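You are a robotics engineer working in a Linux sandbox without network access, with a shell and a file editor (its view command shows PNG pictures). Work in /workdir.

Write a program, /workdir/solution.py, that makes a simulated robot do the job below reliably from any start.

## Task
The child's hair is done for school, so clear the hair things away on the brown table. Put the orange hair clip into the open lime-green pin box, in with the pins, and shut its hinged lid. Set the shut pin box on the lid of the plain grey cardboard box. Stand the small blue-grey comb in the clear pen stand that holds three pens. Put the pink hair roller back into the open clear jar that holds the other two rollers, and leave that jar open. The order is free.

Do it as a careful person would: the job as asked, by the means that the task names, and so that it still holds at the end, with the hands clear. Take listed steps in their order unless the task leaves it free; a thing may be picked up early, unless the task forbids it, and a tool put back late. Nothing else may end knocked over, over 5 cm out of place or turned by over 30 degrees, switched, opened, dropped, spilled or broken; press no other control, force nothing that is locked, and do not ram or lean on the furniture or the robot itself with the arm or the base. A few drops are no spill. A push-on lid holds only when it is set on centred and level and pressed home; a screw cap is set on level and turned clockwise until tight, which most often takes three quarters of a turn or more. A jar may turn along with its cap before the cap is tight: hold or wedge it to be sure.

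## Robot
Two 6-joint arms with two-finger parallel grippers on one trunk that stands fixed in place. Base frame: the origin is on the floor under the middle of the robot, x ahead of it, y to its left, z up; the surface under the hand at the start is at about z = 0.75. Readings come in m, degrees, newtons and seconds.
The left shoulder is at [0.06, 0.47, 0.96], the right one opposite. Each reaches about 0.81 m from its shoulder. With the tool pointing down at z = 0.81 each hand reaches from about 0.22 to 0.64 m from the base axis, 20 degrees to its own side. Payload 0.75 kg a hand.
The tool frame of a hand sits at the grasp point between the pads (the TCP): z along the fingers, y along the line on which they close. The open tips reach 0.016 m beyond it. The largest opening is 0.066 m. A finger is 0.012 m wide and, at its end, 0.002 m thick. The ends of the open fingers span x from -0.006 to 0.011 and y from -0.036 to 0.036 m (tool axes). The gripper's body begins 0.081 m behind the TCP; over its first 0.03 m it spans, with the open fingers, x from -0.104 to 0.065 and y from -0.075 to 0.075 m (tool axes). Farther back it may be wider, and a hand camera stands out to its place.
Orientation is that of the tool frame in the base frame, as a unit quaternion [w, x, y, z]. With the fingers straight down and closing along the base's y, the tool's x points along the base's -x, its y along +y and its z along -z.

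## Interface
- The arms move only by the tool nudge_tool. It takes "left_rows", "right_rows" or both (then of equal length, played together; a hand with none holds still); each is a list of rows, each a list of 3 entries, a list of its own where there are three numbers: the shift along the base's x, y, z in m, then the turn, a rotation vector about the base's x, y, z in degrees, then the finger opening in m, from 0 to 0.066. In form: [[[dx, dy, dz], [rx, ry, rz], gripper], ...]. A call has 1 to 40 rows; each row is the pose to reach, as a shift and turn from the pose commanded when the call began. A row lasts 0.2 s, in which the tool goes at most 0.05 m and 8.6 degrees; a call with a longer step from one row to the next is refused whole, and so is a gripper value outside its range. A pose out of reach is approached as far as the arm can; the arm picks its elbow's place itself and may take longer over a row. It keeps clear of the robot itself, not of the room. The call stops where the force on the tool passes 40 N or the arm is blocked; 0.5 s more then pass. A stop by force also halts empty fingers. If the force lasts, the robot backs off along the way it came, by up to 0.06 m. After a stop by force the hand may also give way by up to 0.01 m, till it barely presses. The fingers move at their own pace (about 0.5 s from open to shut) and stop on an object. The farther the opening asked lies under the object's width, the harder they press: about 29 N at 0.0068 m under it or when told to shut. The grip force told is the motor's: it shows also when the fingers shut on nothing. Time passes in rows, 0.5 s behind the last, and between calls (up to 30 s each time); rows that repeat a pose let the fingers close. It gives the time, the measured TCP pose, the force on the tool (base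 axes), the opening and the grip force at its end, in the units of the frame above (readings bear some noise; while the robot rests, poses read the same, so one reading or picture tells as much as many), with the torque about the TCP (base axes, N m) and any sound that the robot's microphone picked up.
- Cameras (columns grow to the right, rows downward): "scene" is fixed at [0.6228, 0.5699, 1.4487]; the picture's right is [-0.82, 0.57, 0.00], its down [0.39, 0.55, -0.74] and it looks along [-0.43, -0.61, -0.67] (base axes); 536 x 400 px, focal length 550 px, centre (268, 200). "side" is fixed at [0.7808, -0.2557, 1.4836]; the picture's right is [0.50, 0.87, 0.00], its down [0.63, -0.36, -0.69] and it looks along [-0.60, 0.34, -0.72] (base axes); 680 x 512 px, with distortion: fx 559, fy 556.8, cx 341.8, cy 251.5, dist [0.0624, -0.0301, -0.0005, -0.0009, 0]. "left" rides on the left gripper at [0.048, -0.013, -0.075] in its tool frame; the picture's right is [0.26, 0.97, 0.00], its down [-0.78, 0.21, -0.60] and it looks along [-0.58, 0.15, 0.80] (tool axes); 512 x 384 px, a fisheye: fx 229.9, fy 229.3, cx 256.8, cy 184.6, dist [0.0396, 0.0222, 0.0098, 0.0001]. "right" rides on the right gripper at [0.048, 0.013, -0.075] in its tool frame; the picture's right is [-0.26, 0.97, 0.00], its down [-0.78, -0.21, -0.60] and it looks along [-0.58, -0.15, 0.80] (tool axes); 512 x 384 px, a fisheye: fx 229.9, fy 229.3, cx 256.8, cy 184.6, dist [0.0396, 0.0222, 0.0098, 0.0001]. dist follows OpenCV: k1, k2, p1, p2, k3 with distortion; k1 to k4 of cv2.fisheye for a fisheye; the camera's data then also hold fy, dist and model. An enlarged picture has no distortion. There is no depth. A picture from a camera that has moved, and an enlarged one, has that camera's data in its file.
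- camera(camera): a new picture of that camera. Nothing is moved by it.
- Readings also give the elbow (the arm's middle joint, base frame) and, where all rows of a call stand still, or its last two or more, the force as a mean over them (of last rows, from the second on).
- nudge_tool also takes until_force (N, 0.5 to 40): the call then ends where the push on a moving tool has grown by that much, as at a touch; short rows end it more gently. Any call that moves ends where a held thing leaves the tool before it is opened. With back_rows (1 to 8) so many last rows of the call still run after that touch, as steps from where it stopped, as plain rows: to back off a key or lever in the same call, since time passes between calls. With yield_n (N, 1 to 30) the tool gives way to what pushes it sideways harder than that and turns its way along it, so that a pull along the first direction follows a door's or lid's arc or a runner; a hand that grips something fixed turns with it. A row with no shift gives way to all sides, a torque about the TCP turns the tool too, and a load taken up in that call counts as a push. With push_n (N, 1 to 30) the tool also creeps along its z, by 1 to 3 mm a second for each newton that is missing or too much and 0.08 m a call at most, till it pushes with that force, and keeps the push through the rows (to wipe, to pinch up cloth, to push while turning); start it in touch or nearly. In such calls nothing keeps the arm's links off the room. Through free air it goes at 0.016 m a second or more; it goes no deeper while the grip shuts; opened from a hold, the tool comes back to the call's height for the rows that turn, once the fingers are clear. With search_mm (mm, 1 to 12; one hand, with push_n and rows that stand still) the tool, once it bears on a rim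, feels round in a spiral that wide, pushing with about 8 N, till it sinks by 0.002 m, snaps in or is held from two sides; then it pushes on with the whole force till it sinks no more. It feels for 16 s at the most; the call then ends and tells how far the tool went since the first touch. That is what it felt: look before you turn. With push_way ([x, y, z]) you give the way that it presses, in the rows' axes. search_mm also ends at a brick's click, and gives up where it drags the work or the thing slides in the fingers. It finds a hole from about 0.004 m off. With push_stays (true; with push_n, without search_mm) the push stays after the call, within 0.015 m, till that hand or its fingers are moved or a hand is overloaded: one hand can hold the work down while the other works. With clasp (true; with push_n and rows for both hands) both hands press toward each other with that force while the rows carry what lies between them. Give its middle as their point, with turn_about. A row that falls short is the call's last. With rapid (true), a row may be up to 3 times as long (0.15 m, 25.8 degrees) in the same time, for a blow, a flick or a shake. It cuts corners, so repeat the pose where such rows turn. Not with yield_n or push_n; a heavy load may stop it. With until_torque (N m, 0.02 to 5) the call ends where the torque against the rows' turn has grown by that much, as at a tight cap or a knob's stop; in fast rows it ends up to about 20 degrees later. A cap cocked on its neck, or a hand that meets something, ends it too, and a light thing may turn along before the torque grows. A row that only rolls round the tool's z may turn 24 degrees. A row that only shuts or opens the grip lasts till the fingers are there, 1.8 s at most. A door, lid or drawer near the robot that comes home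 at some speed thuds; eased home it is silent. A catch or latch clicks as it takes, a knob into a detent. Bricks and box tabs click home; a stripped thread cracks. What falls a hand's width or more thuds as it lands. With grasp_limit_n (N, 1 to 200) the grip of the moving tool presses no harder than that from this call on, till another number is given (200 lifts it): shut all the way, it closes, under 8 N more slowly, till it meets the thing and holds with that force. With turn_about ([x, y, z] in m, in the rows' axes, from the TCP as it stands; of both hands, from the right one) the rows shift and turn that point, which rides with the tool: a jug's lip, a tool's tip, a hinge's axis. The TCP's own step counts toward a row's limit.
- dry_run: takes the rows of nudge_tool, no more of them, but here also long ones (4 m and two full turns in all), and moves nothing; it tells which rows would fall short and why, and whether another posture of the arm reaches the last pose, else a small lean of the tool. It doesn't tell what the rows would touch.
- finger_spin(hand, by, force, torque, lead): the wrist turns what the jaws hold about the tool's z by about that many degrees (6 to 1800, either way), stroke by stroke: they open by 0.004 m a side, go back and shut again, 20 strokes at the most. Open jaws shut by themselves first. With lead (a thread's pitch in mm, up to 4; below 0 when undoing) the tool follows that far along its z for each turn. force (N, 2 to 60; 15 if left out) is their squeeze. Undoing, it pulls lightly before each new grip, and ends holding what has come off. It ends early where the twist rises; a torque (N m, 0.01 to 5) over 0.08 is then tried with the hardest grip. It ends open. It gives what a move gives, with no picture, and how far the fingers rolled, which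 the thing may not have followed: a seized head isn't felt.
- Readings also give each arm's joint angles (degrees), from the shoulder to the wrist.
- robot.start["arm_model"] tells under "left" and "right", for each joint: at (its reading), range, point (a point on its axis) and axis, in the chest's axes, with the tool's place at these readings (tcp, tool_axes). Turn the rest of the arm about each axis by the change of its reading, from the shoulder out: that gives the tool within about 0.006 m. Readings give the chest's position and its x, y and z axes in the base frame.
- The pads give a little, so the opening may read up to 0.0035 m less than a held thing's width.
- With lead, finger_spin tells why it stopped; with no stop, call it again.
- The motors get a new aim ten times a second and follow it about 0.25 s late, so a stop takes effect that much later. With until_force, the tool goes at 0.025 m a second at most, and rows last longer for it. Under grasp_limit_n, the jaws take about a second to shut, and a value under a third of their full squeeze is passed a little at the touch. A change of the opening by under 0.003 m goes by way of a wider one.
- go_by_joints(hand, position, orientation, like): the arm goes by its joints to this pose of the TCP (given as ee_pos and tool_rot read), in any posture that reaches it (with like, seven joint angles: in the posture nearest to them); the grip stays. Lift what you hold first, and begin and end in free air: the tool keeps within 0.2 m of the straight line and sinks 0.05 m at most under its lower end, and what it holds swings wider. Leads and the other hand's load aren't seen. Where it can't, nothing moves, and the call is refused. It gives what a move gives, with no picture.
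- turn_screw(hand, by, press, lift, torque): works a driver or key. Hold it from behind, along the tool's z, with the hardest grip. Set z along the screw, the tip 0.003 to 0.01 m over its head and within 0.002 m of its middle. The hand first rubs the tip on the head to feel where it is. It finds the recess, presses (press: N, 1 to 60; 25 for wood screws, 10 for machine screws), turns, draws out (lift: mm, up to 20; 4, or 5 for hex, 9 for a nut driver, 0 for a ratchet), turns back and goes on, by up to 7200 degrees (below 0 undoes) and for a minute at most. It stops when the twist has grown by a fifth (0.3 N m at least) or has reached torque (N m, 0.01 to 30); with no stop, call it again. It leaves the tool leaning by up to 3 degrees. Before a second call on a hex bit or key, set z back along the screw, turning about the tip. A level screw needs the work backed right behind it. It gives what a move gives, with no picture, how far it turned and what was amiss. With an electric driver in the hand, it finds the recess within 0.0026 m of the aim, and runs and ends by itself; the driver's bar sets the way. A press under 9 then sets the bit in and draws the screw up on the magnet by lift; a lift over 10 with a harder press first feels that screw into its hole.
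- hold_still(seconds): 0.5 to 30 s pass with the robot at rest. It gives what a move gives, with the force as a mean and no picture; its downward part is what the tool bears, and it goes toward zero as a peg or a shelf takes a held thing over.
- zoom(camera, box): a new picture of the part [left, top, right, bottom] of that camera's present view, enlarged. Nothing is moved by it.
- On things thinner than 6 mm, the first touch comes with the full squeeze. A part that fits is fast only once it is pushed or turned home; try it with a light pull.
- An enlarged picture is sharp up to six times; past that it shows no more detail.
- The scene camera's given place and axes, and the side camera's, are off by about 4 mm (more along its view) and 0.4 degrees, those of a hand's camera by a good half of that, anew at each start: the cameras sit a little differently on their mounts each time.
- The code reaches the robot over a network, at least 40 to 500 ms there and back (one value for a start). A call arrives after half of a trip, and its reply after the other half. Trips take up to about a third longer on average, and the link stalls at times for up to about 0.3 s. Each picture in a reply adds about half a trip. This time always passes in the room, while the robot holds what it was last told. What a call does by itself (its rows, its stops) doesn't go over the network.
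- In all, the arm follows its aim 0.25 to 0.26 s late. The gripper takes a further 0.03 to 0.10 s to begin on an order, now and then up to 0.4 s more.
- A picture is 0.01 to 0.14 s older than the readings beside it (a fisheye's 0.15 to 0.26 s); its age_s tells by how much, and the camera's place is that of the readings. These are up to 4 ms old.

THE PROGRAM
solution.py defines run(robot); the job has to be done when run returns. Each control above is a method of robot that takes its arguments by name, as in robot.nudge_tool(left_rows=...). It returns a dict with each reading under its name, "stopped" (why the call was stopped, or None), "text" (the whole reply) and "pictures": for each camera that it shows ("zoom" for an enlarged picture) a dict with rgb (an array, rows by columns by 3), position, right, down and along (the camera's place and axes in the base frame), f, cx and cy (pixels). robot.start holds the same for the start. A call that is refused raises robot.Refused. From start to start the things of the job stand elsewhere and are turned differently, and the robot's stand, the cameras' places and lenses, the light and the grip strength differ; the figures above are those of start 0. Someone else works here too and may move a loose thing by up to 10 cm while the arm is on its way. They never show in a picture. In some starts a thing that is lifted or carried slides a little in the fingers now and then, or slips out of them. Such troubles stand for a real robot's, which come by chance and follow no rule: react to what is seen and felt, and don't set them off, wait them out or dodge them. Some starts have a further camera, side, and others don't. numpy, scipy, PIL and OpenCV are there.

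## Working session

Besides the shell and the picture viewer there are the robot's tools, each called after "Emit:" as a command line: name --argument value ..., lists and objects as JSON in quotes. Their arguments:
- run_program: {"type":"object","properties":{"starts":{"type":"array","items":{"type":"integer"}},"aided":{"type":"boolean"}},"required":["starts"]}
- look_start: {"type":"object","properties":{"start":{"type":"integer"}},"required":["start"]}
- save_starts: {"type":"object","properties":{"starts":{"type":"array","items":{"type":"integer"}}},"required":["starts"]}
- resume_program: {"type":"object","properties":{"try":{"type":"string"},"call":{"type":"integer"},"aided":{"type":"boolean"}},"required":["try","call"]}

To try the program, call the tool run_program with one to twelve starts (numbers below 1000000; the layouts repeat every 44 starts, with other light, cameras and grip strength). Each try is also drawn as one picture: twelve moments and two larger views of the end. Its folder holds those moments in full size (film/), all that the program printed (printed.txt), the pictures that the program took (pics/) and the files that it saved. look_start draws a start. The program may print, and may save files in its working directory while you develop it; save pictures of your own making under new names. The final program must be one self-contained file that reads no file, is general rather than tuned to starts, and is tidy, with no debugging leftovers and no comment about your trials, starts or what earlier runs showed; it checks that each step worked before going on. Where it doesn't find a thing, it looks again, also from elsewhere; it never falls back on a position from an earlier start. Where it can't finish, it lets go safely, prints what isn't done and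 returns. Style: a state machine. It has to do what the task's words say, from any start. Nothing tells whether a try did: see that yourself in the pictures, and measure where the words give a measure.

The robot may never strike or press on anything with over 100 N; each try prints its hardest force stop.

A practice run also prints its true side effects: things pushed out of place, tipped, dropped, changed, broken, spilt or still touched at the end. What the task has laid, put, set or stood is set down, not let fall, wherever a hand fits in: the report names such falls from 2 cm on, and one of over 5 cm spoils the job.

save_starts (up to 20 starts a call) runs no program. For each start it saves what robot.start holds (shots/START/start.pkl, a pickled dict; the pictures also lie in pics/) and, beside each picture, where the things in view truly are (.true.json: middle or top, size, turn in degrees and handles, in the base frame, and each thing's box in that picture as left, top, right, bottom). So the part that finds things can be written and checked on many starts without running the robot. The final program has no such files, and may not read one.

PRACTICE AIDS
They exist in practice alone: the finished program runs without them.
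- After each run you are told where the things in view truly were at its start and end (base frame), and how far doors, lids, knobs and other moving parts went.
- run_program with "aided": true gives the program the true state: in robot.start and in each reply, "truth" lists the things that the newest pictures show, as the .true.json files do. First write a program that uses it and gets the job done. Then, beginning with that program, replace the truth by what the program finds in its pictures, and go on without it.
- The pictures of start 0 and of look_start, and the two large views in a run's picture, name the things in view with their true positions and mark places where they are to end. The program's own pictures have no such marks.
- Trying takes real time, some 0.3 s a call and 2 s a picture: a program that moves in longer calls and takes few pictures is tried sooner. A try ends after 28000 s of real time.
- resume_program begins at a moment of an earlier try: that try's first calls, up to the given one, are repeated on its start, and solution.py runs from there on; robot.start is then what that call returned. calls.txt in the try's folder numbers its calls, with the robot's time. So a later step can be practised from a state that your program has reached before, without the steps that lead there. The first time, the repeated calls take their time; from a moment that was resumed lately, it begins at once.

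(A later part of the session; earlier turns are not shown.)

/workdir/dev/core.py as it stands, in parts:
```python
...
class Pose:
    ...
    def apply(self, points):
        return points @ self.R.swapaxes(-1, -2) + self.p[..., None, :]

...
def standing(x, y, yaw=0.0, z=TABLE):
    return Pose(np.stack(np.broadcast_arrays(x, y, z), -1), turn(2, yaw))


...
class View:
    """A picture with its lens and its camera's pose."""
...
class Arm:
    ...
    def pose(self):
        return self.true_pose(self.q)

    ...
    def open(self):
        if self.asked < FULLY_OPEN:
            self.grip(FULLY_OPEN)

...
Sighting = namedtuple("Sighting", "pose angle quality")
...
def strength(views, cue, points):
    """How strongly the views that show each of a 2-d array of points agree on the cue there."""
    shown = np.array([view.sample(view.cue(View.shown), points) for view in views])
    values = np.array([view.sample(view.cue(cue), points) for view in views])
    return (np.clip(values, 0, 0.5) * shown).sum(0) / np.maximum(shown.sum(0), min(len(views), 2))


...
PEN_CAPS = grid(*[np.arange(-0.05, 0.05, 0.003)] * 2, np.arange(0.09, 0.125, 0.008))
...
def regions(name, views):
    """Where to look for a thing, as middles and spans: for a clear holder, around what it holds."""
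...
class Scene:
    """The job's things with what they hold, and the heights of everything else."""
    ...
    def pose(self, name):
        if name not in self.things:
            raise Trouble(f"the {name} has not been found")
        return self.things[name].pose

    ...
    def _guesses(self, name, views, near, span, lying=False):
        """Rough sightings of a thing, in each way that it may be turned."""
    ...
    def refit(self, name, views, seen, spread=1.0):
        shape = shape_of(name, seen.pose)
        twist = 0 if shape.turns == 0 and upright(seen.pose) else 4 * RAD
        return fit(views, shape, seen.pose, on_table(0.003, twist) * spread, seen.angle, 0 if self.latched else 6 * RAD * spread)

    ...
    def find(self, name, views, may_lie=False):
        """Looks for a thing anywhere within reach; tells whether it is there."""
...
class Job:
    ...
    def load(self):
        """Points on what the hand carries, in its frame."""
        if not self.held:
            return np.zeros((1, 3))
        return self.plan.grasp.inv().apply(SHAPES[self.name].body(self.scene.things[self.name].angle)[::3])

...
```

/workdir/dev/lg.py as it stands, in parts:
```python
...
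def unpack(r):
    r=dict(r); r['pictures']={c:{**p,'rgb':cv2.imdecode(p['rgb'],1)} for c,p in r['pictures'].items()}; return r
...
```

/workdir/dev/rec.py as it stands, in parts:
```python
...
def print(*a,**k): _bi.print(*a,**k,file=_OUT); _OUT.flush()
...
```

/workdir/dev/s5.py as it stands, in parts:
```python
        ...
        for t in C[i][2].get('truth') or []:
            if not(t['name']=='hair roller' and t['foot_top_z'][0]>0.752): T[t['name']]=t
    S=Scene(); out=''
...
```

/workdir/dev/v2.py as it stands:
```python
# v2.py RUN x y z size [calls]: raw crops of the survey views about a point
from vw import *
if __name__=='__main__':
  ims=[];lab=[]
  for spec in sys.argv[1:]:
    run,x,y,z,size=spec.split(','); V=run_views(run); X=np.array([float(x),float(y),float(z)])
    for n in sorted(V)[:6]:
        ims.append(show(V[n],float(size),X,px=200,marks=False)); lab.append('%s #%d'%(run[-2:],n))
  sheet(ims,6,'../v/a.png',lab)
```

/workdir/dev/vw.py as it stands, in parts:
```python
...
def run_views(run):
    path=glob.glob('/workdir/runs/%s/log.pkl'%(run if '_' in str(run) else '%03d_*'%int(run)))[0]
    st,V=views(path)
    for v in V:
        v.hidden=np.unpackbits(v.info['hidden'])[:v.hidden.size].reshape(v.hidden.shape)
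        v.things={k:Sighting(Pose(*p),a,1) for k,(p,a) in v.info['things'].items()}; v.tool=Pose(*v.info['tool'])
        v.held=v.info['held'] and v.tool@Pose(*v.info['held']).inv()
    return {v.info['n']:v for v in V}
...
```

```bash
cd /workdir/src; cat 40_things.py 50_sight.py
```

```text
# ---------------------------------------------------------------- the things: their shapes and how they look

def outline(length, width, radius, z):
    """A level rounded rectangle, centred, its length along x."""
    angles = (np.arange(4)[:, None] + np.linspace(0, 1, 5)).ravel() * np.pi / 2
    corners = np.repeat([[1, 1], [-1, 1], [-1, -1], [1, -1]], 5, 0) * [length / 2 - radius, width / 2 - radius]
    return np.c_[corners + radius * np.c_[np.cos(angles), np.sin(angles)], np.full(20, z)]


def circle(radius, z):
    return outline(2 * radius, 2 * radius, radius, z)


def prism(length, width, radius, low, high):
    return np.vstack([outline(length, width, radius, z) for z in (low, high)])


def walls(solid, spacing=0.004):
    """Points on a prism's walls, closest together under its top."""
    loops = [np.vstack([loop, loop[:1]]) for loop in np.split(solid, 2)]
    run = np.r_[0, np.cumsum(norm(np.diff(loops[1], axis=0)) + 1e-9)]
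    low, high = (np.stack([np.interp(np.arange(0, run[-1], spacing), run, c) for c in loop.T], -1) for loop in loops)
    shares = np.linspace(0, 1, 2 + int(norm(high[0] - low[0]) / 0.014))[:, None, None] ** 1.3
    return (high + shares * (low - high)).reshape(-1, 3)


def block(solid, spacing=0.004):
    """Points on a prism's walls and top."""
    top = solid[20:]
    inner = [walls(np.tile(top.mean(0) + (top - top.mean(0)) * k, (2, 1)), 2 * spacing) for k in (0.7, 0.35)]
    return np.unique(np.vstack([walls(solid, spacing), *inner]), axis=0)


def greenness(view):
    r, g, b = view.relative().transpose(2, 0, 1)
    return np.clip(np.minimum(g - b, 2.5 * (g - r) + 0.3) - 0.12, 0, None)


def orangeness(view):
    """Brightness counts too, since orange washes out to a pale yellow in strong light."""
    light, rg, gb = view.cue(View.tones)
    return 2 * np.clip(np.minimum(gb + 0.4 * np.clip(light, -0.3, 0.6) - 0.1, 2 * (rg + 0.3)), 0, 0.5)


def blueness(view):
    light, rg, gb = view.cue(View.tones)
    return 5 * np.clip(np.minimum(-gb, -1.5 * rg), -0.1, 0.5) - np.clip(light - 0.3, 0, 1)


def deep_blue(view):
    _, rg, gb = view.cue(View.tones)
    return (gb < -0.2) & (rg < -0.19)


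def pinkness(view):
    light, rg, gb = view.cue(View.tones)
    return 0.5 * light + 4 * np.clip(np.min([-gb, rg + 0.25, gb + 0.6], 0), -0.1, 0.25)


def paleness(view):
    light, rg, _ = view.cue(View.tones)
    return light + 2 * np.clip(-rg, 0, 0.3)


def brightness(view):
    return view.cue(View.tones)[0]


def haze(view):
    light, rg, _ = view.cue(View.tones)
    return light + 8 * np.clip(-rg, -0.1, 0.25)


class Shape:
    """A thing's model, with its origin under its middle.

    The cue is high on the thing and low around it. Solids are convex and known by their silhouettes; rims are
    level loops, with the sign of the cue's step from outside to inside; a lid is solids that swing on the hinge.
    The body is points on its surface.
    It looks the same after a turn by 1 / turns of a circle; 0 stands for a round thing.
    """

    def __init__(self, cue, solids=(), rims=(), body=None, turns=2, lid=()):
        self.cue, self.solids, self.rims, self.turns, self.lid = cue, list(solids), list(rims), turns, lid
        self.points = walls(solids[0]) if body is None else body
        self.girth = np.ptp(self.points[:, :2], axis=0).min() / 2

    def parts(self, angle):
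        return self.solids + [swung(part, angle) for part in self.lid] + [rim for rim, _ in self.rims]

    def body(self, angle=0.0):
        return np.vstack([self.points, swung(LID_BODY, angle)]) if self.lid else self.points


def swung(points, angle):
    """Points of the pin box's lid, given from its hinge, with the lid open by the angle."""
    return Pose(HINGE, turn(0, -angle)).apply(points)


HINGE = np.array([0, 0.030, 0.02])
BOX_HEIGHT, BOX_FLOOR, SHUT_HEIGHT, AJAR = 0.02, 0.004, 0.0267, 5 * RAD
BOX = prism(0.0625, 0.0557, 0.0078, 0, BOX_HEIGHT)
LID = prism(0.064, 0.057, 0.0078, 0.001, 0.0067) - [0, 0.0306, 0]
TAB = prism(0.018, 0.007, 0.0005, 0.001, 0.0035) - [0, 0.061, 0]
BARREL = prism(0.04, 0.004, 0.0005, -0.002, 0.002)
LID_BODY = np.vstack([block(LID), walls(TAB, 0.002), grid([-0.005, 0, 0.005], [-0.06], [-0.006, -0.002])])
CLIP_JAW = np.array([[x, side * y, z] for side in (1, -1)
                     for x, y, z in ((-0.0245, 0.0066, 0.012), (0, 0.0066, 0.0075), (0.025, 0.0055, 0.0025))])
COMB_LENGTH, COMB_WIDTH, COMB_THICKNESS = 0.0977, 0.0288, 0.003
GREY_BOX_HEIGHT = 0.063
ROLLER_RADIUS, ROLLER_HEIGHT = 0.011, 0.06
ROLLER = prism(0.022, 0.022, ROLLER_RADIUS, 0, ROLLER_HEIGHT)
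RING = [(circle(0.0114, ROLLER_HEIGHT), 1), (circle(0.008, ROLLER_HEIGHT), -1)]
JAR_HEIGHT, JAR_FLOOR = 0.089, 0.004
STAND_SIDE, STAND_HEIGHT, STAND_FLOOR = 0.0687, 0.077, 0.003
DIVIDERS = [prism(0.002, 0.064, 0, STAND_FLOOR, 0.07) + [0.003, 0, 0],
            prism(0.035, 0.002, 0, STAND_FLOOR, 0.07) + [-0.0145, 0.0155, 0]]

# The red, the orange and the lilac pen: how well a colour fits, and from what height up it has that colour.
PEN_LENGTH, PEN_RADIUS = 0.133, 0.0042
PEN_COLOURS = ((lambda rg, gb: 2 * np.minimum(rg - 0.3, 1 - 4 * gb), 0.088),
               (lambda rg, gb: 5 * np.minimum(rg + 0.05, gb), 0.088),
               (lambda rg, gb: 14 * np.min([-gb - 0.05, rg - gb + 0.04, 0.1 - rg], 0), 0.0))

SHAPES = {
    "pin box": Shape(greenness, [BOX], turns=1, lid=[LID, TAB, BARREL],
                     body=np.vstack([walls(BOX), walls(prism(0.0575, 0.051, 0.0055, 0.01, BOX_HEIGHT), 0.003)])),
    "clip": Shape(orangeness, [np.vstack([outline(0.05, 0.0115, 0.0005, 0), CLIP_JAW])], turns=1,
                  body=walls(prism(0.05, 0.012, 0.0005, 0, 0.008), 0.003)),
    "comb": Shape(blueness, [prism(COMB_LENGTH, COMB_WIDTH, 0.001, 0, COMB_THICKNESS)]),
    "grey box": Shape(paleness, rims=[(outline(0.092, 0.072, 0.001, GREY_BOX_HEIGHT), 1)],
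                      body=block(prism(0.092, 0.072, 0.001, 0, GREY_BOX_HEIGHT), 0.008)),
    "roller": Shape(pinkness, [ROLLER], turns=0, body=walls(ROLLER, 0.003)),
    "lying roller": Shape(pinkness, rims=[(outline(ROLLER_HEIGHT, 0.024, 0.001, ROLLER_RADIUS), 1)], body=ROLLER),
    "ring": Shape(brightness, rims=RING, turns=0, body=walls(ROLLER, 0.003)),
    "jar": Shape(haze, [np.vstack([circle(0.0335, 0), circle(0.0325, 0.088)])], turns=0,
                 body=np.vstack([walls(prism(0.067, 0.067, 0.0335, 0, JAR_HEIGHT), 0.008),
                                 walls(prism(0.061, 0.061, 0.0305, 0.08, JAR_HEIGHT), 0.003)])),
    "stand": Shape(haze, [prism(STAND_SIDE, STAND_SIDE, 0.003, 0, STAND_HEIGHT)], turns=4,
                   body=np.vstack([walls(prism(STAND_SIDE, STAND_SIDE, 0.003, 0, STAND_HEIGHT), 0.008),
                                   walls(prism(0.0637, 0.0637, 0.001, 0.075, STAND_HEIGHT), 0.003)])),
    "dividers": Shape(haze, DIVIDERS, turns=1, body=np.vstack([walls(d, 0.003) for d in DIVIDERS])),
}


# ---------------------------------------------------------------- finding things in pictures

Sighting = namedtuple("Sighting", "pose angle quality")


def on_table(shift, twist):
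    """The ways, one a row, in which a standing thing's pose may be off."""
    return np.array([[shift, 0, 0, 0, 0, 0], [0, shift, 0, 0, 0, 0], [0, 0, 0, 0, 0, twist]])


def pivoting(thing, pivot, shifts, turns):
    """The ways in which a thing may be off: shifted along the pivot's axes, or turned about them by some degrees."""
    spins = pivot.R.T * np.array(turns)[:, None] * RAD
    return np.vstack([np.c_[pivot.R.T * np.array(shifts)[:, None], 0 * spins],
                      np.c_[np.cross(spins, thing.p - pivot.p), spins]])


def edge_probes(view, shape, parts):
    """Points along the edges that the view shows: two corners each, the share between them, and a sign."""
    probes, first = [], 0
    signs = [1] * (len(parts) - len(shape.rims)) + [sign for _, sign in shape.rims]
    pixels = [np.float32(view.project(part)) for part in parts]
    rings = [cv2.convexHull(px, returnPoints=False).ravel() for px in pixels]
    for index, (part, px, ring, sign) in enumerate(zip(parts, pixels, rings, signs)):
        ends = np.roll(ring, -1)
        run = np.r_[0, np.cumsum(norm(px[ends] - px[ring]) + 1e-3)]
        count = max(int(norm(np.ptp(part, axis=0)) / 0.0013), 32)
        at = np.interp((np.arange(count) + 0.5) / count * run[-1], run, np.arange(len(run)))
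        a, b, share = ring[at.astype(int)], ends[at.astype(int)], at % 1
        free, spots = np.ones(count, bool), px[a] + share[:, None] * (px[b] - px[a])
        for other in (pixels[k][rings[k]] for k in range(len(parts)) if shape.lid and k != index):
            outward = unit(np.roll(other, -1, 0) - other)[:, ::-1] * [1, -1]
            free[1:] &= ((spots[1:, None] - other) * outward).sum(-1).max(1) > 1
        probes.append(np.c_[first + a, first + b, share, np.full(count, sign)][free])
        first += len(part)
    a, b, share, sign = np.vstack(probes).T
    return a.astype(int), b.astype(int), share[:, None], sign[:, None]


def edge_profiles(view, shape, parts, moved, reach, width):
    """How edge-like the picture is across each probe, and how far each of the moved models shifts the probe."""
    a, b, share, sign = edge_probes(view, shape, parts)
    corners = np.vstack(parts)
    along = unit(corners[b] - corners[a])
    points = corners[a] + share * (corners[b] - corners[a])
    px = view.project(points)
    tangent = unit(view.project(points + 1e-4 * along) - px)
    normal = tangent[:, ::-1] * [1, -1]
    scale = view.f[0] / np.median(norm(points - view.pose.p))
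    span, sigma = int(2 * reach * scale) + 12, max(2 * width * scale, 1.2)
    across = px[:, None] + normal[:, None] * np.arange(-span, span + 1)[:, None] / 2
    lines = [np.float32(np.clip(across + k * tangent[:, None], -1e4, 1e4)) for k in (-1.3, 0, 1.3)]
    values = np.mean([cv2.remap(view.cue(shape.cue), line, None, cv2.INTER_LINEAR) for line in lines], 0)
    shown = cv2.remap(view.cue(View.shown), lines[1], None, cv2.INTER_NEAREST)
    step = -np.gradient(gaussian_filter1d(values, sigma, axis=1), axis=1) * 2.5 * sigma * sign
    shown = minimum_filter1d(shown, 2 * int(sigma) + 3, axis=1)
    response = np.where(step > 0, 1, 0.3) * step / (np.abs(step) + 0.4) * shown
    shifts = ((view.project(moved[:, a] + share * (moved[:, b] - moved[:, a])) - px) * normal).sum(-1) * 2
    return response, shown[:, span], shifts, min(scale / 1500, 1)


def fit(views, shape, pose, modes, angle=0.0, sweep=0.0):
    """The pose near the given one, within about two of each mode, at which the model's edges meet the pictures'."""
    random = np.random.default_rng(0)
    count, at = len(modes) + 1, np.zeros(len(modes) + 1)

    def placed(x):
        return [pose.nudged(x[:-1] @ modes).apply(part) for part in shape.parts(angle + x[-1] * sweep)]

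    quality, scale = 0.0, 1.0
    while True:
        parts = placed(at)
        moved = np.array([np.vstack(placed(at + 0.01 * e)) for e in np.eye(count)])
        reach = 100 * scale * norm(norm(moved - np.vstack(parts)).T).max()
        looks = [edge_profiles(v, shape, parts, moved, 2.5 * reach, 0.15 * reach) for v in views]
        seen = max(sum(weight * shown.sum() for _, shown, _, weight in looks),
                   0.5 * sum(weight * len(shown) for _, shown, _, weight in looks))

        def rate(steps):
            total = 0
            for response, _, shifts, weight in looks:
                rows, columns = response.shape
                index = np.clip(100 * np.float32(steps) @ np.float32(shifts) + columns / 2, 0, columns - 1)
                total = total + weight * response[np.arange(rows), index.astype(np.int32)].sum(1)
            return total / seen - 0.002 * ((at + steps) ** 2).sum(1)

        steps = np.vstack([np.zeros(count), random.uniform(-2, 2, (250 * count, count)) * scale])
        for keep, spread in ((12, 0.3), (6, 0.12), (3, 0.05)):
            steps = steps[np.argsort(-rate(steps))[:keep]]
            steps = np.vstack([steps, np.repeat(steps, 300 // keep, 0) + random.normal(size=(300, count)) * spread * scale])
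        rating = rate(steps)
        at, quality = at + steps[np.argsort(-rating)[:8]].mean(0), rating.max()
        if reach < 0.002:
            return Sighting(pose.nudged(at[:-1] @ modes), angle + at[-1] * sweep, quality)
        scale *= 0.3


def peaks(scores, count, apart):
    """Row and column of the highest scores that lie so many cells apart."""
    scores = scores.copy()
    for _ in range(count):
        i, j = np.unravel_index(scores.argmax(), scores.shape)
        cv2.circle(scores, (int(j), int(i)), apart, -1, -1)
        yield i, j


def candidates(views, shape, count, near, span, z=TABLE):
    """The likeliest standing poses of a thing, from matching its outlines to the pictures laid on their levels."""
    cell = 0.001 if shape.rims is RING else 0.002
    xs, ys = (np.arange(a, b, cell) for a, b in zip(near[:2] - span - 0.012, near[:2] + span + 0.012))
    loops = shape.rims + [(solid[:20] * [1, 1, 0] + level * UP, 1) for solid in shape.solids
                          for level in {0, round(solid[20:, 2].mean(), 3)}]
    layers = []
    for loop, _ in loops:
        points = grid(xs, ys, [z + loop[0, 2]]).reshape(len(xs), len(ys), 3)
        slopes, seen = 0, 0.5
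        for view in views:
            shown = cv2.erode(view.sample(view.cue(View.shown), points), np.ones((5, 5)))
            step = np.array(np.gradient(blur(view.sample(view.cue(shape.cue), points), 0.8))) * 3
            slopes, seen = slopes + shown * step / (np.hypot(*step) + 0.4), seen + shown
        layers.append(np.float32(slopes / np.sqrt(seen * np.maximum(seen, 0.5 + 0.6 * len(views)))))
    half = int(max(norm(loop[:, :2]).max() for loop, _ in loops) / cell) + 4
    yaws = np.arange(0, 2 * np.pi / max(shape.turns, 2), 7.5 * RAD) if shape.turns else [0.0]
    scores = np.zeros((len(yaws), len(xs), len(ys)), np.float32)
    for score, yaw in zip(scores, yaws):
        for layer, (loop, sign) in zip(layers, loops):
            corners = ((loop @ turn(2, yaw).T)[:, 1::-1] / cell + half) * 16
            inside = cv2.fillConvexPoly(np.zeros((2 * half + 1,) * 2, np.uint8), np.int32(corners), 255, cv2.LINE_8, 4)
            kernels = np.float32(np.gradient(blur(np.float32(inside), 0.8)))
            kernels *= sign / np.hypot(*kernels).sum() / len(loops)
            score += sum(cv2.filter2D(g, -1, k, borderType=cv2.BORDER_CONSTANT) for g, k in zip(layer, kernels))
    return [Sighting(standing(xs[i], ys[j], yaws[scores[:, i, j].argmax()], z), 0.0, float(scores[:, i, j].max()))
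            for i, j in peaks(scores.max(0), count, max(int(0.012 / cell), half // 2))]


def strength(views, cue, points):
    """How strongly the views that show each of a 2-d array of points agree on the cue there."""
    shown = np.array([view.sample(view.cue(View.shown), points) for view in views])
    values = np.array([view.sample(view.cue(cue), points) for view in views])
    return (np.clip(values, 0, 0.5) * shown).sum(0) / np.maximum(shown.sum(0), min(len(views), 2))


def find_pens(views, stand):
    """The pens in the stand, as pairs of ends in its frame: thin leaning lines that end in a cap of their colour."""
    cell, half = 0.0015, 50
    across, levels = cell * np.arange(-half, half + 1), np.linspace(0.03, 0.108, 14)
    steps = np.round(4.8 * turn(2, np.arange(8) * np.pi / 8)[:, :2, 0]).astype(int)
    votes = np.zeros((len(levels), len(across), len(across), len(PEN_COLOURS)), np.float32)
    for layer, level in zip(votes, levels):
        points, seen = stand.apply(grid(across, across, [level])).reshape(len(across), -1, 3), 0.2
        for view in views:
            light, rg, gb = (blur(view.sample(c, points), 0.8) for c in view.cue(View.tones))
            colour = np.dstack([light, 3 * rg, 3 * gb])
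            ridge = np.sqrt(np.max([((colour - np.roll(colour, s, (0, 1))) * (colour - np.roll(colour, -s, (0, 1))))
                                    .sum(-1).clip(0) for s in steps], 0))
            like = np.dstack([ridge / (ridge + 0.3) * (np.clip(likeness(rg, gb), 0, 1) if level > start else 1)
                              for likeness, start in PEN_COLOURS])
            weight = view.sample(view.cue(View.shown), points) * min(view.f[0] / norm(view.pose.p - stand.p) / 1000, 1)
            layer += weight[..., None] * np.log(0.1 + like)
            seen = seen + weight[..., None]
        layer[:] = blur(np.exp((layer - 0.4) / seen), 0.8) * (3 if level > 0.088 else 1)
    ends = grid(*[np.arange(-0.029, 0.03, 0.003)] * 2, *[np.arange(-0.06, 0.061, 0.002)] * 2)
    tops = np.array([STAND_FLOOR, STAND_HEIGHT, *levels])
    lines = ends[:, :2] + (tops[:, None, None] - STAND_FLOOR) / (levels[-1] - STAND_FLOOR) * (ends[:, 2:] - ends[:, :2])
    lines = lines[:, np.abs(lines[1]).max(-1) < STAND_SIDE / 2 - 0.003]
    i, j = np.round(lines[2:] / cell + half).astype(int).transpose(2, 0, 1)
    pens = []
    for score in votes[np.arange(len(levels))[:, None], i, j].mean(0).T:
        foot, top = np.c_[lines[:, score > 0.97 * score.max()].mean(1), tops][[0, -1]]
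        pens.append((foot, foot + PEN_LENGTH * unit(top - foot)))
    return pens
```

```bash
cd /workdir/src; cat 70_scene.py
```

```text
# ---------------------------------------------------------------- what is known of the table

# The least quality at which a fit counts as the thing, in the order in which things are looked for.
CONVINCING = {"pin box": 0.25, "grey box": 0.25, "jar": 0.2, "stand": 0.2, "comb": 0.28, "clip": 0.18, "roller": 0.22}
HOLDERS = {"roller": "jar", "comb": "stand", "clip": "pin box", "pin box": "grey box"}
ON_ITS_SIDE = Pose([0, 0, ROLLER_RADIUS], turn(1, np.pi / 2)) @ Pose([0, 0, -ROLLER_HEIGHT / 2])
PEN_CAPS = grid(*[np.arange(-0.05, 0.05, 0.003)] * 2, np.arange(0.09, 0.125, 0.008))
STAND_INSIDE = grid(*[np.arange(-0.03, 0.031, 0.003)] * 2, np.arange(0.02, 0.08, 0.006))
EVERYWHERE = np.array([0.42, 0.04]), np.array([0.25, 0.44])
NOTHING = Sighting(Pose(), 0.0, 0.0)


def best_of(sightings):
    return max(sightings, key=lambda seen: seen.quality, default=NOTHING)


def shape_of(name, pose):
    return SHAPES["ring" if name == "roller" and upright(pose) else name]


def regions(name, views):
    """Where to look for a thing, as middles and spans: for a clear holder, around what it holds."""
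    if name == "jar":
        return [(seen.pose.p, 0.02) for seen in candidates(views, SHAPES["ring"], 4, *EVERYWHERE, TABLE + JAR_FLOOR)]
    if name == "stand":
        xs, ys = (np.arange(middle - span, middle + span, 0.003) for middle, span in zip(*EVERYWHERE))
        caps = np.max([strength(views, orangeness, grid(xs, ys, [TABLE + z]).reshape(len(xs), -1, 3))
                       for z in np.arange(0.095, 0.125, 0.006)], 0)
        return [(np.array([xs[i], ys[j]]), 0.035) for i, j in peaks(caps, 4, 20)]
    return [EVERYWHERE]


def rings_in(views, jar):
    """The rollers that stand in the jar."""
    rough = candidates(views, SHAPES["ring"], 5, jar.p, 0.025, TABLE + JAR_FLOOR)
    fine = [fit(views, SHAPES["ring"], seen.pose, on_table(0.001, 0)) for seen in rough]
    rings = []
    for seen in sorted(fine, key=lambda seen: -seen.quality):
        if (seen.quality > 0.18 and norm(seen.pose.p - jar.p) < 0.025
                and all(norm(seen.pose.p - ring.p) > 0.018 for ring in rings)):
            rings.append(seen.pose)
    return rings


class Scene:
    """The job's things with what they hold, and the heights of everything else."""

    def __init__(self):
        self.table = TableMap()
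        self.things, self.contents = {}, {}
        self.latched = False
        self.clutter = ROBOT_BODY

    def pose(self, name):
        if name not in self.things:
            raise Trouble(f"the {name} has not been found")
        return self.things[name].pose

    def body(self, name, lid_swing=1.0):
        points = SHAPES[name].body(self.things[name].angle * lid_swing)
        return self.pose(name).apply(np.vstack([points, self.contents.get(name, points[:0])]))

    def points(self, *but):
        return np.vstack([self.clutter] + [self.body(name) for name in self.things if name not in but])

    def could_spill(self, name):
        return name == "pin box" and not self.latched

    def is_apart(self, name):
        """Tells whether the thing is known to be away from its holder."""
        return name in self.things and norm((self.pose(name).p - self.pose(HOLDERS[name]).p)[:2]) > 0.04

    def _vacant(self, name, pose):
        return all(norm((pose.p - seen.pose.p)[:2]) > 0.8 * (SHAPES[name].girth + SHAPES[other].girth)
                   for other, seen in self.things.items() if other != name)

    def _guesses(self, name, views, near, span, lying=False):
        """Rough sightings of a thing, in each way that it may be turned."""
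        form = name if name != "roller" else "lying roller" if lying else "ring"
        quarters = {"pin box": range(4), "clip": (0, 2)}.get(name, [0])
        angles = np.array([0, 35, 70, 100]) * RAD if self.could_spill(name) else [0.0]
        rough = [seen for seen in candidates(views, SHAPES[form], 6, near, span) if self._vacant(name, seen.pose)]
        return [Sighting(seen.pose @ standing(0, 0, quarter * np.pi / 2, 0) @ (ON_ITS_SIDE if lying else Pose()), angle, 0)
                for seen in rough[:4] if seen.quality > 0.6 * rough[0].quality for quarter in quarters for angle in angles]

    def refit(self, name, views, seen, spread=1.0):
        shape = shape_of(name, seen.pose)
        twist = 0 if shape.turns == 0 and upright(seen.pose) else 4 * RAD
        return fit(views, shape, seen.pose, on_table(0.003, twist) * spread, seen.angle, 0 if self.latched else 6 * RAD * spread)

    def _best_guess(self, name, views, guesses):
        """The best fit among the guesses; the jar must hold rollers and the stand pens."""
        found = [self.refit(name, views, guess, 1.5) for guess in guesses]
        if name == "jar":
            found = [seen for seen in found if rings_in(views, seen.pose)]
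        if name == "stand":
            found = [seen for seen in found if strength(views, orangeness, seen.pose.apply(PEN_CAPS)[None]).max() > 0.1]
        return best_of(found)

    def find(self, name, views, may_lie=False):
        """Looks for a thing anywhere within reach; tells whether it is there."""
        self.things.pop(name, None)
        self.latched &= name != "pin box"
        for lying in (False, True)[:1 + may_lie]:
            guesses = [guess for region in regions(name, views) for guess in self._guesses(name, views, *region, lying)]
            seen = self._best_guess(name, views, guesses)
            if seen.quality > CONVINCING[name]:
                self.things[name] = seen
                return True
        return False

    def follow(self, name, views):
        """Finds a thing again at or near its last place; tells whether it is there."""
        last = self.things[name]
        here = self.refit(name, views, last)
        away = [guess for guess in self._guesses(name, views, last.pose.p, 0.12, not upright(last.pose))
                if norm((guess.pose.p - here.pose.p)[:2]) > 0.005 or here.quality < 1.3 * CONVINCING[name]]
        there = self._best_guess(name, views, away)
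        seen = there if there.quality > 1.15 * here.quality else here
        if seen.quality < CONVINCING[name] * (0.7 if seen is here else 1):
            return False
        step = 2 * np.pi / (SHAPES[name].turns or 360)
        back = step * np.round(wrap(last.pose.yaw - seen.pose.yaw) / step) if upright(seen.pose) else 0
        self.things[name] = seen._replace(pose=seen.pose @ standing(0, 0, back, 0))
        return True

    def confirm(self, name, view):
        """Tells whether the view plainly shows the thing in its place."""
        seen = self.refit(name, [view], self.things[name])
        if seen.quality < CONVINCING[name] or norm(seen.pose.p - self.pose(name).p) > 0.003:
            return False
        self.things[name] = seen
        return True

    def is_stowed(self, name, views):
        """Tells whether the thing is seen where it is to end."""
        holder = self.pose(HOLDERS[name])
        if name == "roller":
            return self.study_jar(views) > 2
        if name == "comb":
            return max(strength([view], deep_blue, holder.apply(STAND_INSIDE)[None]).mean() for view in views) > 0.03
        floor, tilt = (BOX_FLOOR, 8) if name == "clip" else (GREY_BOX_HEIGHT, 1)
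        rough = [seen.pose @ standing(0, 0, yaw, 0) for seen in candidates(views, SHAPES[name], 2, holder.p, 0.025, TABLE + floor)
                 for yaw in np.arange(0, 2 * np.pi, np.pi if name == "clip" else np.pi / 2)]
        seen = best_of(fit(views, SHAPES[name], pose, pivoting(pose, pose, [0.003, 0.003, 0.001], [tilt, tilt, 5]))
                       for pose in rough)
        if seen.quality < CONVINCING[name]:
            return False
        self.things[name], placed = seen, holder.inv() @ seen.pose
        if name == "clip":
            return (np.abs(placed.apply(SHAPES[name].solids[0])) < [0.0315, 0.028, 0.027]).all()
        return (np.abs(placed.p[:2]) < [0.025, 0.018]).all()

    def study_jar(self, views):
        """Notes where the rollers in the jar stand; gives their number."""
        jar = self.pose("jar")
        rings = rings_in(views, jar)
        if len(rings) >= 2:
            self.contents["jar"] = np.vstack([(jar.inv() @ ring).apply(SHAPES["roller"].body()) for ring in rings])
        return len(rings)

    def study_stand(self, views):
        """Notes which way round the stand's dividers are and how its pens lean."""
        turned = [self.pose("stand") @ standing(0, 0, quarter * np.pi / 2, 0) for quarter in range(4)]
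        stand = max(turned, key=lambda pose: fit(views, SHAPES["dividers"], pose, on_table(0.0006, 0.3 * RAD)).quality)
        pens = [np.linspace(foot, top, 30)[:, None] + circle(PEN_RADIUS, 0)[::3] for foot, top in find_pens(views, stand)]
        self.things["stand"] = self.things["stand"]._replace(pose=stand)
        self.contents["stand"] = np.vstack([SHAPES["dividers"].body(), np.reshape(pens, (-1, 3))])

    def stow(self, name):
        """Counts a thing among its holder's contents from now on."""
        if name in self.things:
            points = self.pose(HOLDERS[name]).inv().apply(self.body(name))
            self.contents[HOLDERS[name]] = np.vstack([points, self.contents.get(HOLDERS[name], points[:0])])
            del self.things[name]

    def map_clutter(self, views):
        """Whatever no picture sees bare wood through is taken as filled, from the table up."""
        xs, ys, zs = np.arange(0.18, 0.82, 0.004), np.arange(-0.44, 0.56, 0.004), np.arange(0.002, 0.14, 0.005)
        voxels = grid(xs, ys, TABLE + zs).reshape(len(xs), -1, 3)
        free = sum(view.sample(cv2.erode(np.float32(view.bare()), np.ones((2, 2))), voxels) > 0.98 for view in views)
        heights = 0.005 * np.cumprod(free.reshape(len(xs), len(ys), -1) == 0, 2).sum(2)
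        cells = grid(xs, ys)
        known = cKDTree(np.vstack([[0, 0, 0]] + [self.body(name) for name in self.things])[:, :2]).query(cells)[0] < 0.014
        known = binary_fill_holes(known.reshape(heights.shape))
        heights *= ~known & self.table.covers(cells, 0.02).reshape(heights.shape)
        heights = heights[:len(xs) // 2 * 2, :len(ys) // 2 * 2].reshape(len(xs) // 2, 2, -1, 2).max((1, 3)).ravel()
        tops = np.c_[grid(xs[1::2] - 0.002, ys[1::2] - 0.002), heights]
        columns = np.vstack([tops - depth * UP for depth in np.arange(0, 0.14, 0.04)])
        self.clutter = np.vstack([ROBOT_BODY, columns[columns[:, 2] > 0.001] + TABLE * UP])

    def free_spots(self, name):
        """Poses on the bare table with room for the thing, and a cost for each that falls with the room."""
        spots = grid(np.arange(0.22, 0.6, 0.02), np.arange(-0.3, 0.4, 0.02))
        radius = norm(SHAPES[name].points[:, :2]).max()
        gaps = cKDTree(self.points(name)[:, :2]).query(spots)[0] - radius
        good = (gaps > 0.012) & self.table.covers(spots, radius + 0.035)
        index, yaw = grid(np.flatnonzero(good), np.arange(12) * np.pi / 6).T
        return standing(*spots[index.astype(int)].T, yaw), 3 * np.clip(1 - gaps[index.astype(int)] / 0.07, 0, 1) ** 2
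```

```bash
cd /workdir/dev; python3 - <<'E'
import pickle
from vw import *
for run in ('033_start15','033_start23'):
    L=pickle.load(open('../runs/%s/log.pkl'%run,'rb')); C=[l for l in L if l[0]!='note']
    T={}
    for l in C[:25]:
        for t in l[2].get('truth') or []: T[t['name']]=t
    print(run,T['pen stand'])
E
ls ../runs/033_start15 ../runs/033_start15/pics | head -40; cat vw.py
```

```text
033_start15 {'name': 'pen stand', 'centre': [0.42, 0.23, 0.788], 'size': [0.069, 0.069, 0.077], 'yaw': -90.0, 'tilt': 0, 'foot_top_z': [0.75, 0.827]}
033_start23 {'name': 'pen stand', 'centre': [0.47, 0.38, 0.788], 'size': [0.069, 0.069, 0.077], 'yaw': -90.0, 'tilt': 0, 'foot_top_z': [0.75, 0.827]}
../runs/033_start15:
calls.txt
film
film.png
log.pkl
out.txt
pics
printed.txt
snap0_survey.pkl
snap100_choose.pkl
snap100_shut.pkl
snap113_verify.pkl
snap119_choose.pkl
snap119_pick.pkl
snap134_deliver.pkl
snap149_verify.pkl
snap154_choose.pkl
snap154_recover.pkl
snap155_survey.pkl
snap173_choose.pkl
snap173_recover.pkl
snap174_survey.pkl
snap192_choose.pkl
snap192_recover.pkl
snap193_survey.pkl
snap20_choose.pkl
snap20_pick.pkl
snap211_choose.pkl
snap211_recover.pkl
snap212_survey.pkl
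snap230_choose.pkl
snap230_recover.pkl
snap231_survey.pkl
snap249_choose.pkl
snap249_recover.pkl
snap250_survey.pkl
snap267_choose.pkl
snap267_recover.pkl
snap268_survey.pkl
snap285_choose.pkl
from lg import *
import glob
def run_views(run):
    path=glob.glob('/workdir/runs/%s/log.pkl'%(run if '_' in str(run) else '%03d_*'%int(run)))[0]
    st,V=views(path)
    for v in V:
        v.hidden=np.unpackbits(v.info['hidden'])[:v.hidden.size].reshape(v.hidden.shape)
        v.things={k:Sighting(Pose(*p),a,1) for k,(p,a) in v.info['things'].items()}; v.tool=Pose(*v.info['tool'])
        v.held=v.info['held'] and v.tool@Pose(*v.info['held']).inv()
    return {v.info['n']:v for v in V}
def over(w,v,name,S,col):
    sh=SHAPES['ring' if name=='roller' and col!=(255,255,0) and upright(S.pose) else name]
    parts=[S.pose.apply(p) for p in sh.parts(S.angle)]; A=np.vstack(parts)
    a,b,t,_=edge_probes(v,sh,parts); dots(w,(A[a]+t*(A[b]-A[a]))[::2],col)
def show(v,size=None,X=None,px=384,marks=True):
    w=v.at(v.pose); w.rgb=v.rgb.copy()
    if size: w=crop(v,v.tool.p+v.tool.R[:,2]*0.02 if X is None else X,size,px)
    if marks:
        for k,S in v.things.items():
            if v.held is not None and k==v.info['name']: over(w,v,k,S._replace(pose=v.held),(255,255,0))
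            else: over(w,v,k,S,(0,255,255))
    return w.rgb
if __name__=='__main__':
    V=run_views(sys.argv[1]); ims=[];lab=[]
    for a in sys.argv[2:]:
        a=a.split(':'); v=V[int(a[0])]; X=None
        if len(a)>2 and a[2] in v.things: X=v.things[a[2]].pose.apply(SHAPES[a[2]].points).mean(0)
        ims.append(show(v,float(a[1]) if len(a)>1 and a[1] else None,X,marks=a[-1]!='raw')); lab.append(a[0])
    sheet(ims,3 if ims[0].shape[1]>400 else 4,'../v/a.png',lab)
```

```bash
cd /workdir/dev; python3 v2.py 033_start15,0.42,0.23,0.82,0.2 033_start23,0.47,0.38,0.82,0.2 033_start16,0.429,0.231,0.82,0.2
```

```text
(no output)
```

View /workdir/v/a.png

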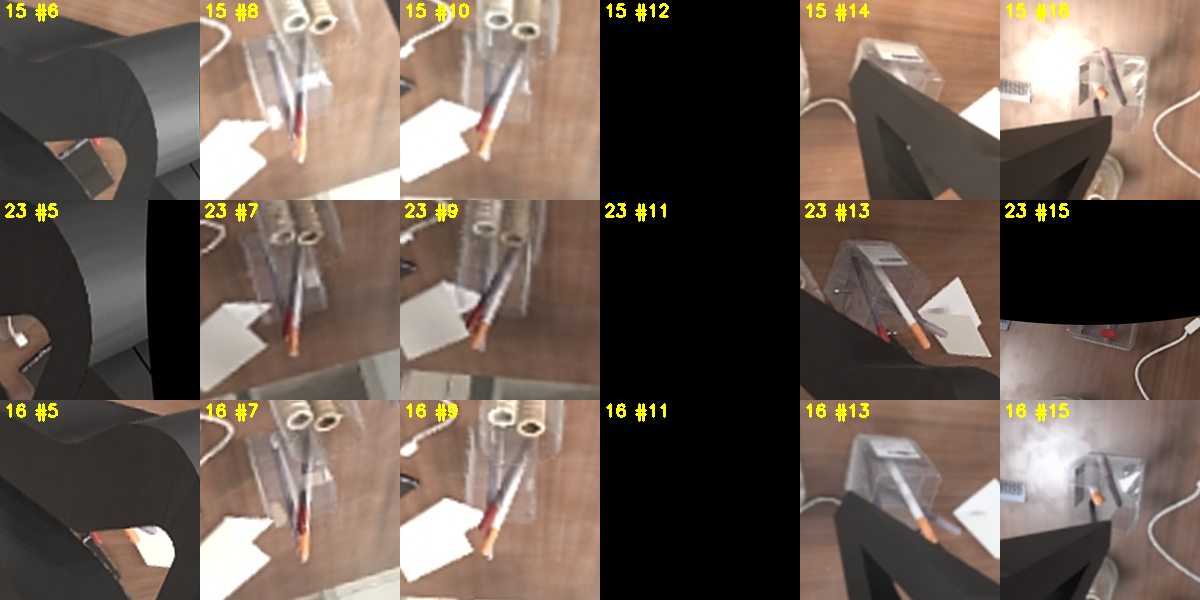

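```bash
cd /workdir/dev; cat > s6.py <<'E'
from vw import *
def survey(run):
    d='/workdir/runs/'+run; V=run_views(run); L=pickle.load(open(d+'/log.pkl','rb')); C=[l for l in L if l[0]!='note']
    n0=[i for i,l in enumerate(C) if 'scene' in l[2]['pictures']][1]; u=unpack(C[n0][2]); sv=View(u['pictures']['scene'])
    W=[sv]+[v for n,v in sorted(V.items()) if v.info['ok'] and not v.things]
    T={}
    for i in range(n0+14):
        for t in C[i][2].get('truth') or []:
            if not(t['name']=='hair roller' and t['foot_top_z'][0]>0.752): T[t['name']]=t
    return W,T
if __name__=='__main__':
  for run in sys.argv[1:]:
    W,T=survey(run); c=np.array(T['pen stand']['centre']); print(run,len(W),c)
    print([ (r[0]*1e3).round() for r in regions('stand',W)])
    S=Scene()
    for n in ('pin box','grey box','jar'): S.find(n,W)
    for r in regions('stand',W):
        for g in S._guesses('stand',W,*r):
            s=S.refit('stand',W,g,1.5); print('  ',(s.pose.p*1e3).round(),round(s.quality,2),strength(W, orangeness, s.pose.apply(PEN_CAPS)[None]).max().round(2))
    p=standing(c[0],c[1],0); s=S.refit('stand',W,Sighting(p,0,0)); print(' true',(s.pose.p*1e3).round(),round(s.quality,2),strength(W, orangeness, s.pose.apply(PEN_CAPS)[None]).max().round(2))
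E
python3 s6.py 033_start15 033_start23 033_start16
```

```text
033_start15 9 [0.42 0.23 0.79]
[array([ 494., -400.]), array([ 392., -397.]), array([ 422., -343.]), array([ 548., -373.])]
   [ 449. -452.  750.] 0.09 0.43
   [ 445. -416.  750.] 0.09 0.33
   [ 538. -417.  750.] 0.09 0.43
   [ 538. -450.  750.] 0.06 0.5
   [ 389. -451.  750.] 0.09 0.31
   [ 357. -426.  750.] 0.05 0.29
   [ 413. -426.  750.] 0.05 0.3
   [ 423. -326.  750.] 0.08 0.29
   [ 385. -340.  750.] 0.06 0.3
   [ 424. -306.  750.] 0.09 0.25
   [ 400. -389.  750.] 0.04 0.29
   [ 529. -379.  750.] 0.09 0.33
   [ 527. -335.  750.] 0.09 0.25
   [ 526. -413.  750.] 0.07 0.33
   [ 562. -425.  750.] 0.1 0.33
 true [423. 233. 750.] 0.36 0.19
033_start23 9 [0.47 0.38 0.79]
[array([ 551., -373.]), array([ 608., -397.]), array([ 635., -343.]), array([ 668., -400.])]
   [ 533. -363.  750.] 0.17 0.5
   [ 508. -363.  750.] 0.17 0.5
   [ 600. -444.  750.] 0.06 0.5
   [ 595. -415.  750.] 0.05 0.5
   [ 636. -442.  750.] 0.11 0.5
   [ 635. -363.  750.] 0.16 0.5
   [ 611. -363.  750.] 0.15 0.5
   [ 638. -301.  750.] 0.13 0.5
   [ 644. -447.  750.] 0.11 0.5
   [ 685. -432.  750.] 0.06 0.5
   [ 654. -433.  750.] 0.07 0.5
   [ 708. -425.  750.] 0.05 0.5
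 true [477. 376. 750.] 0.38 0.41
033_start16 9 [0.42 0.23 0.79]
[array([437., 245.]), array([ 281., -148.]), array([ 431., -343.]), array([ 278., -358.])]
   [428. 231. 750.] 0.42 0.39
   [ 246. -151.  750.] 0.11 0.38
   [ 251. -177.  750.] 0.13 0.31
   [ 387. -331.  750.] 0.06 0.27
   [ 440. -331.  750.] 0.08 0.26
   [ 418. -331.  750.] 0.05 0.27
   [ 436. -380.  750.] 0.05 0.26
   [ 258. -387.  750.] 0.04 0.25
   [ 240. -405.  750.] 0.04 0.25
   [ 291. -405.  750.] 0.04 0.25
   [ 287. -310.  750.] 0.05 0.25
 true [428. 230. 750.] 0.41 0.39
```

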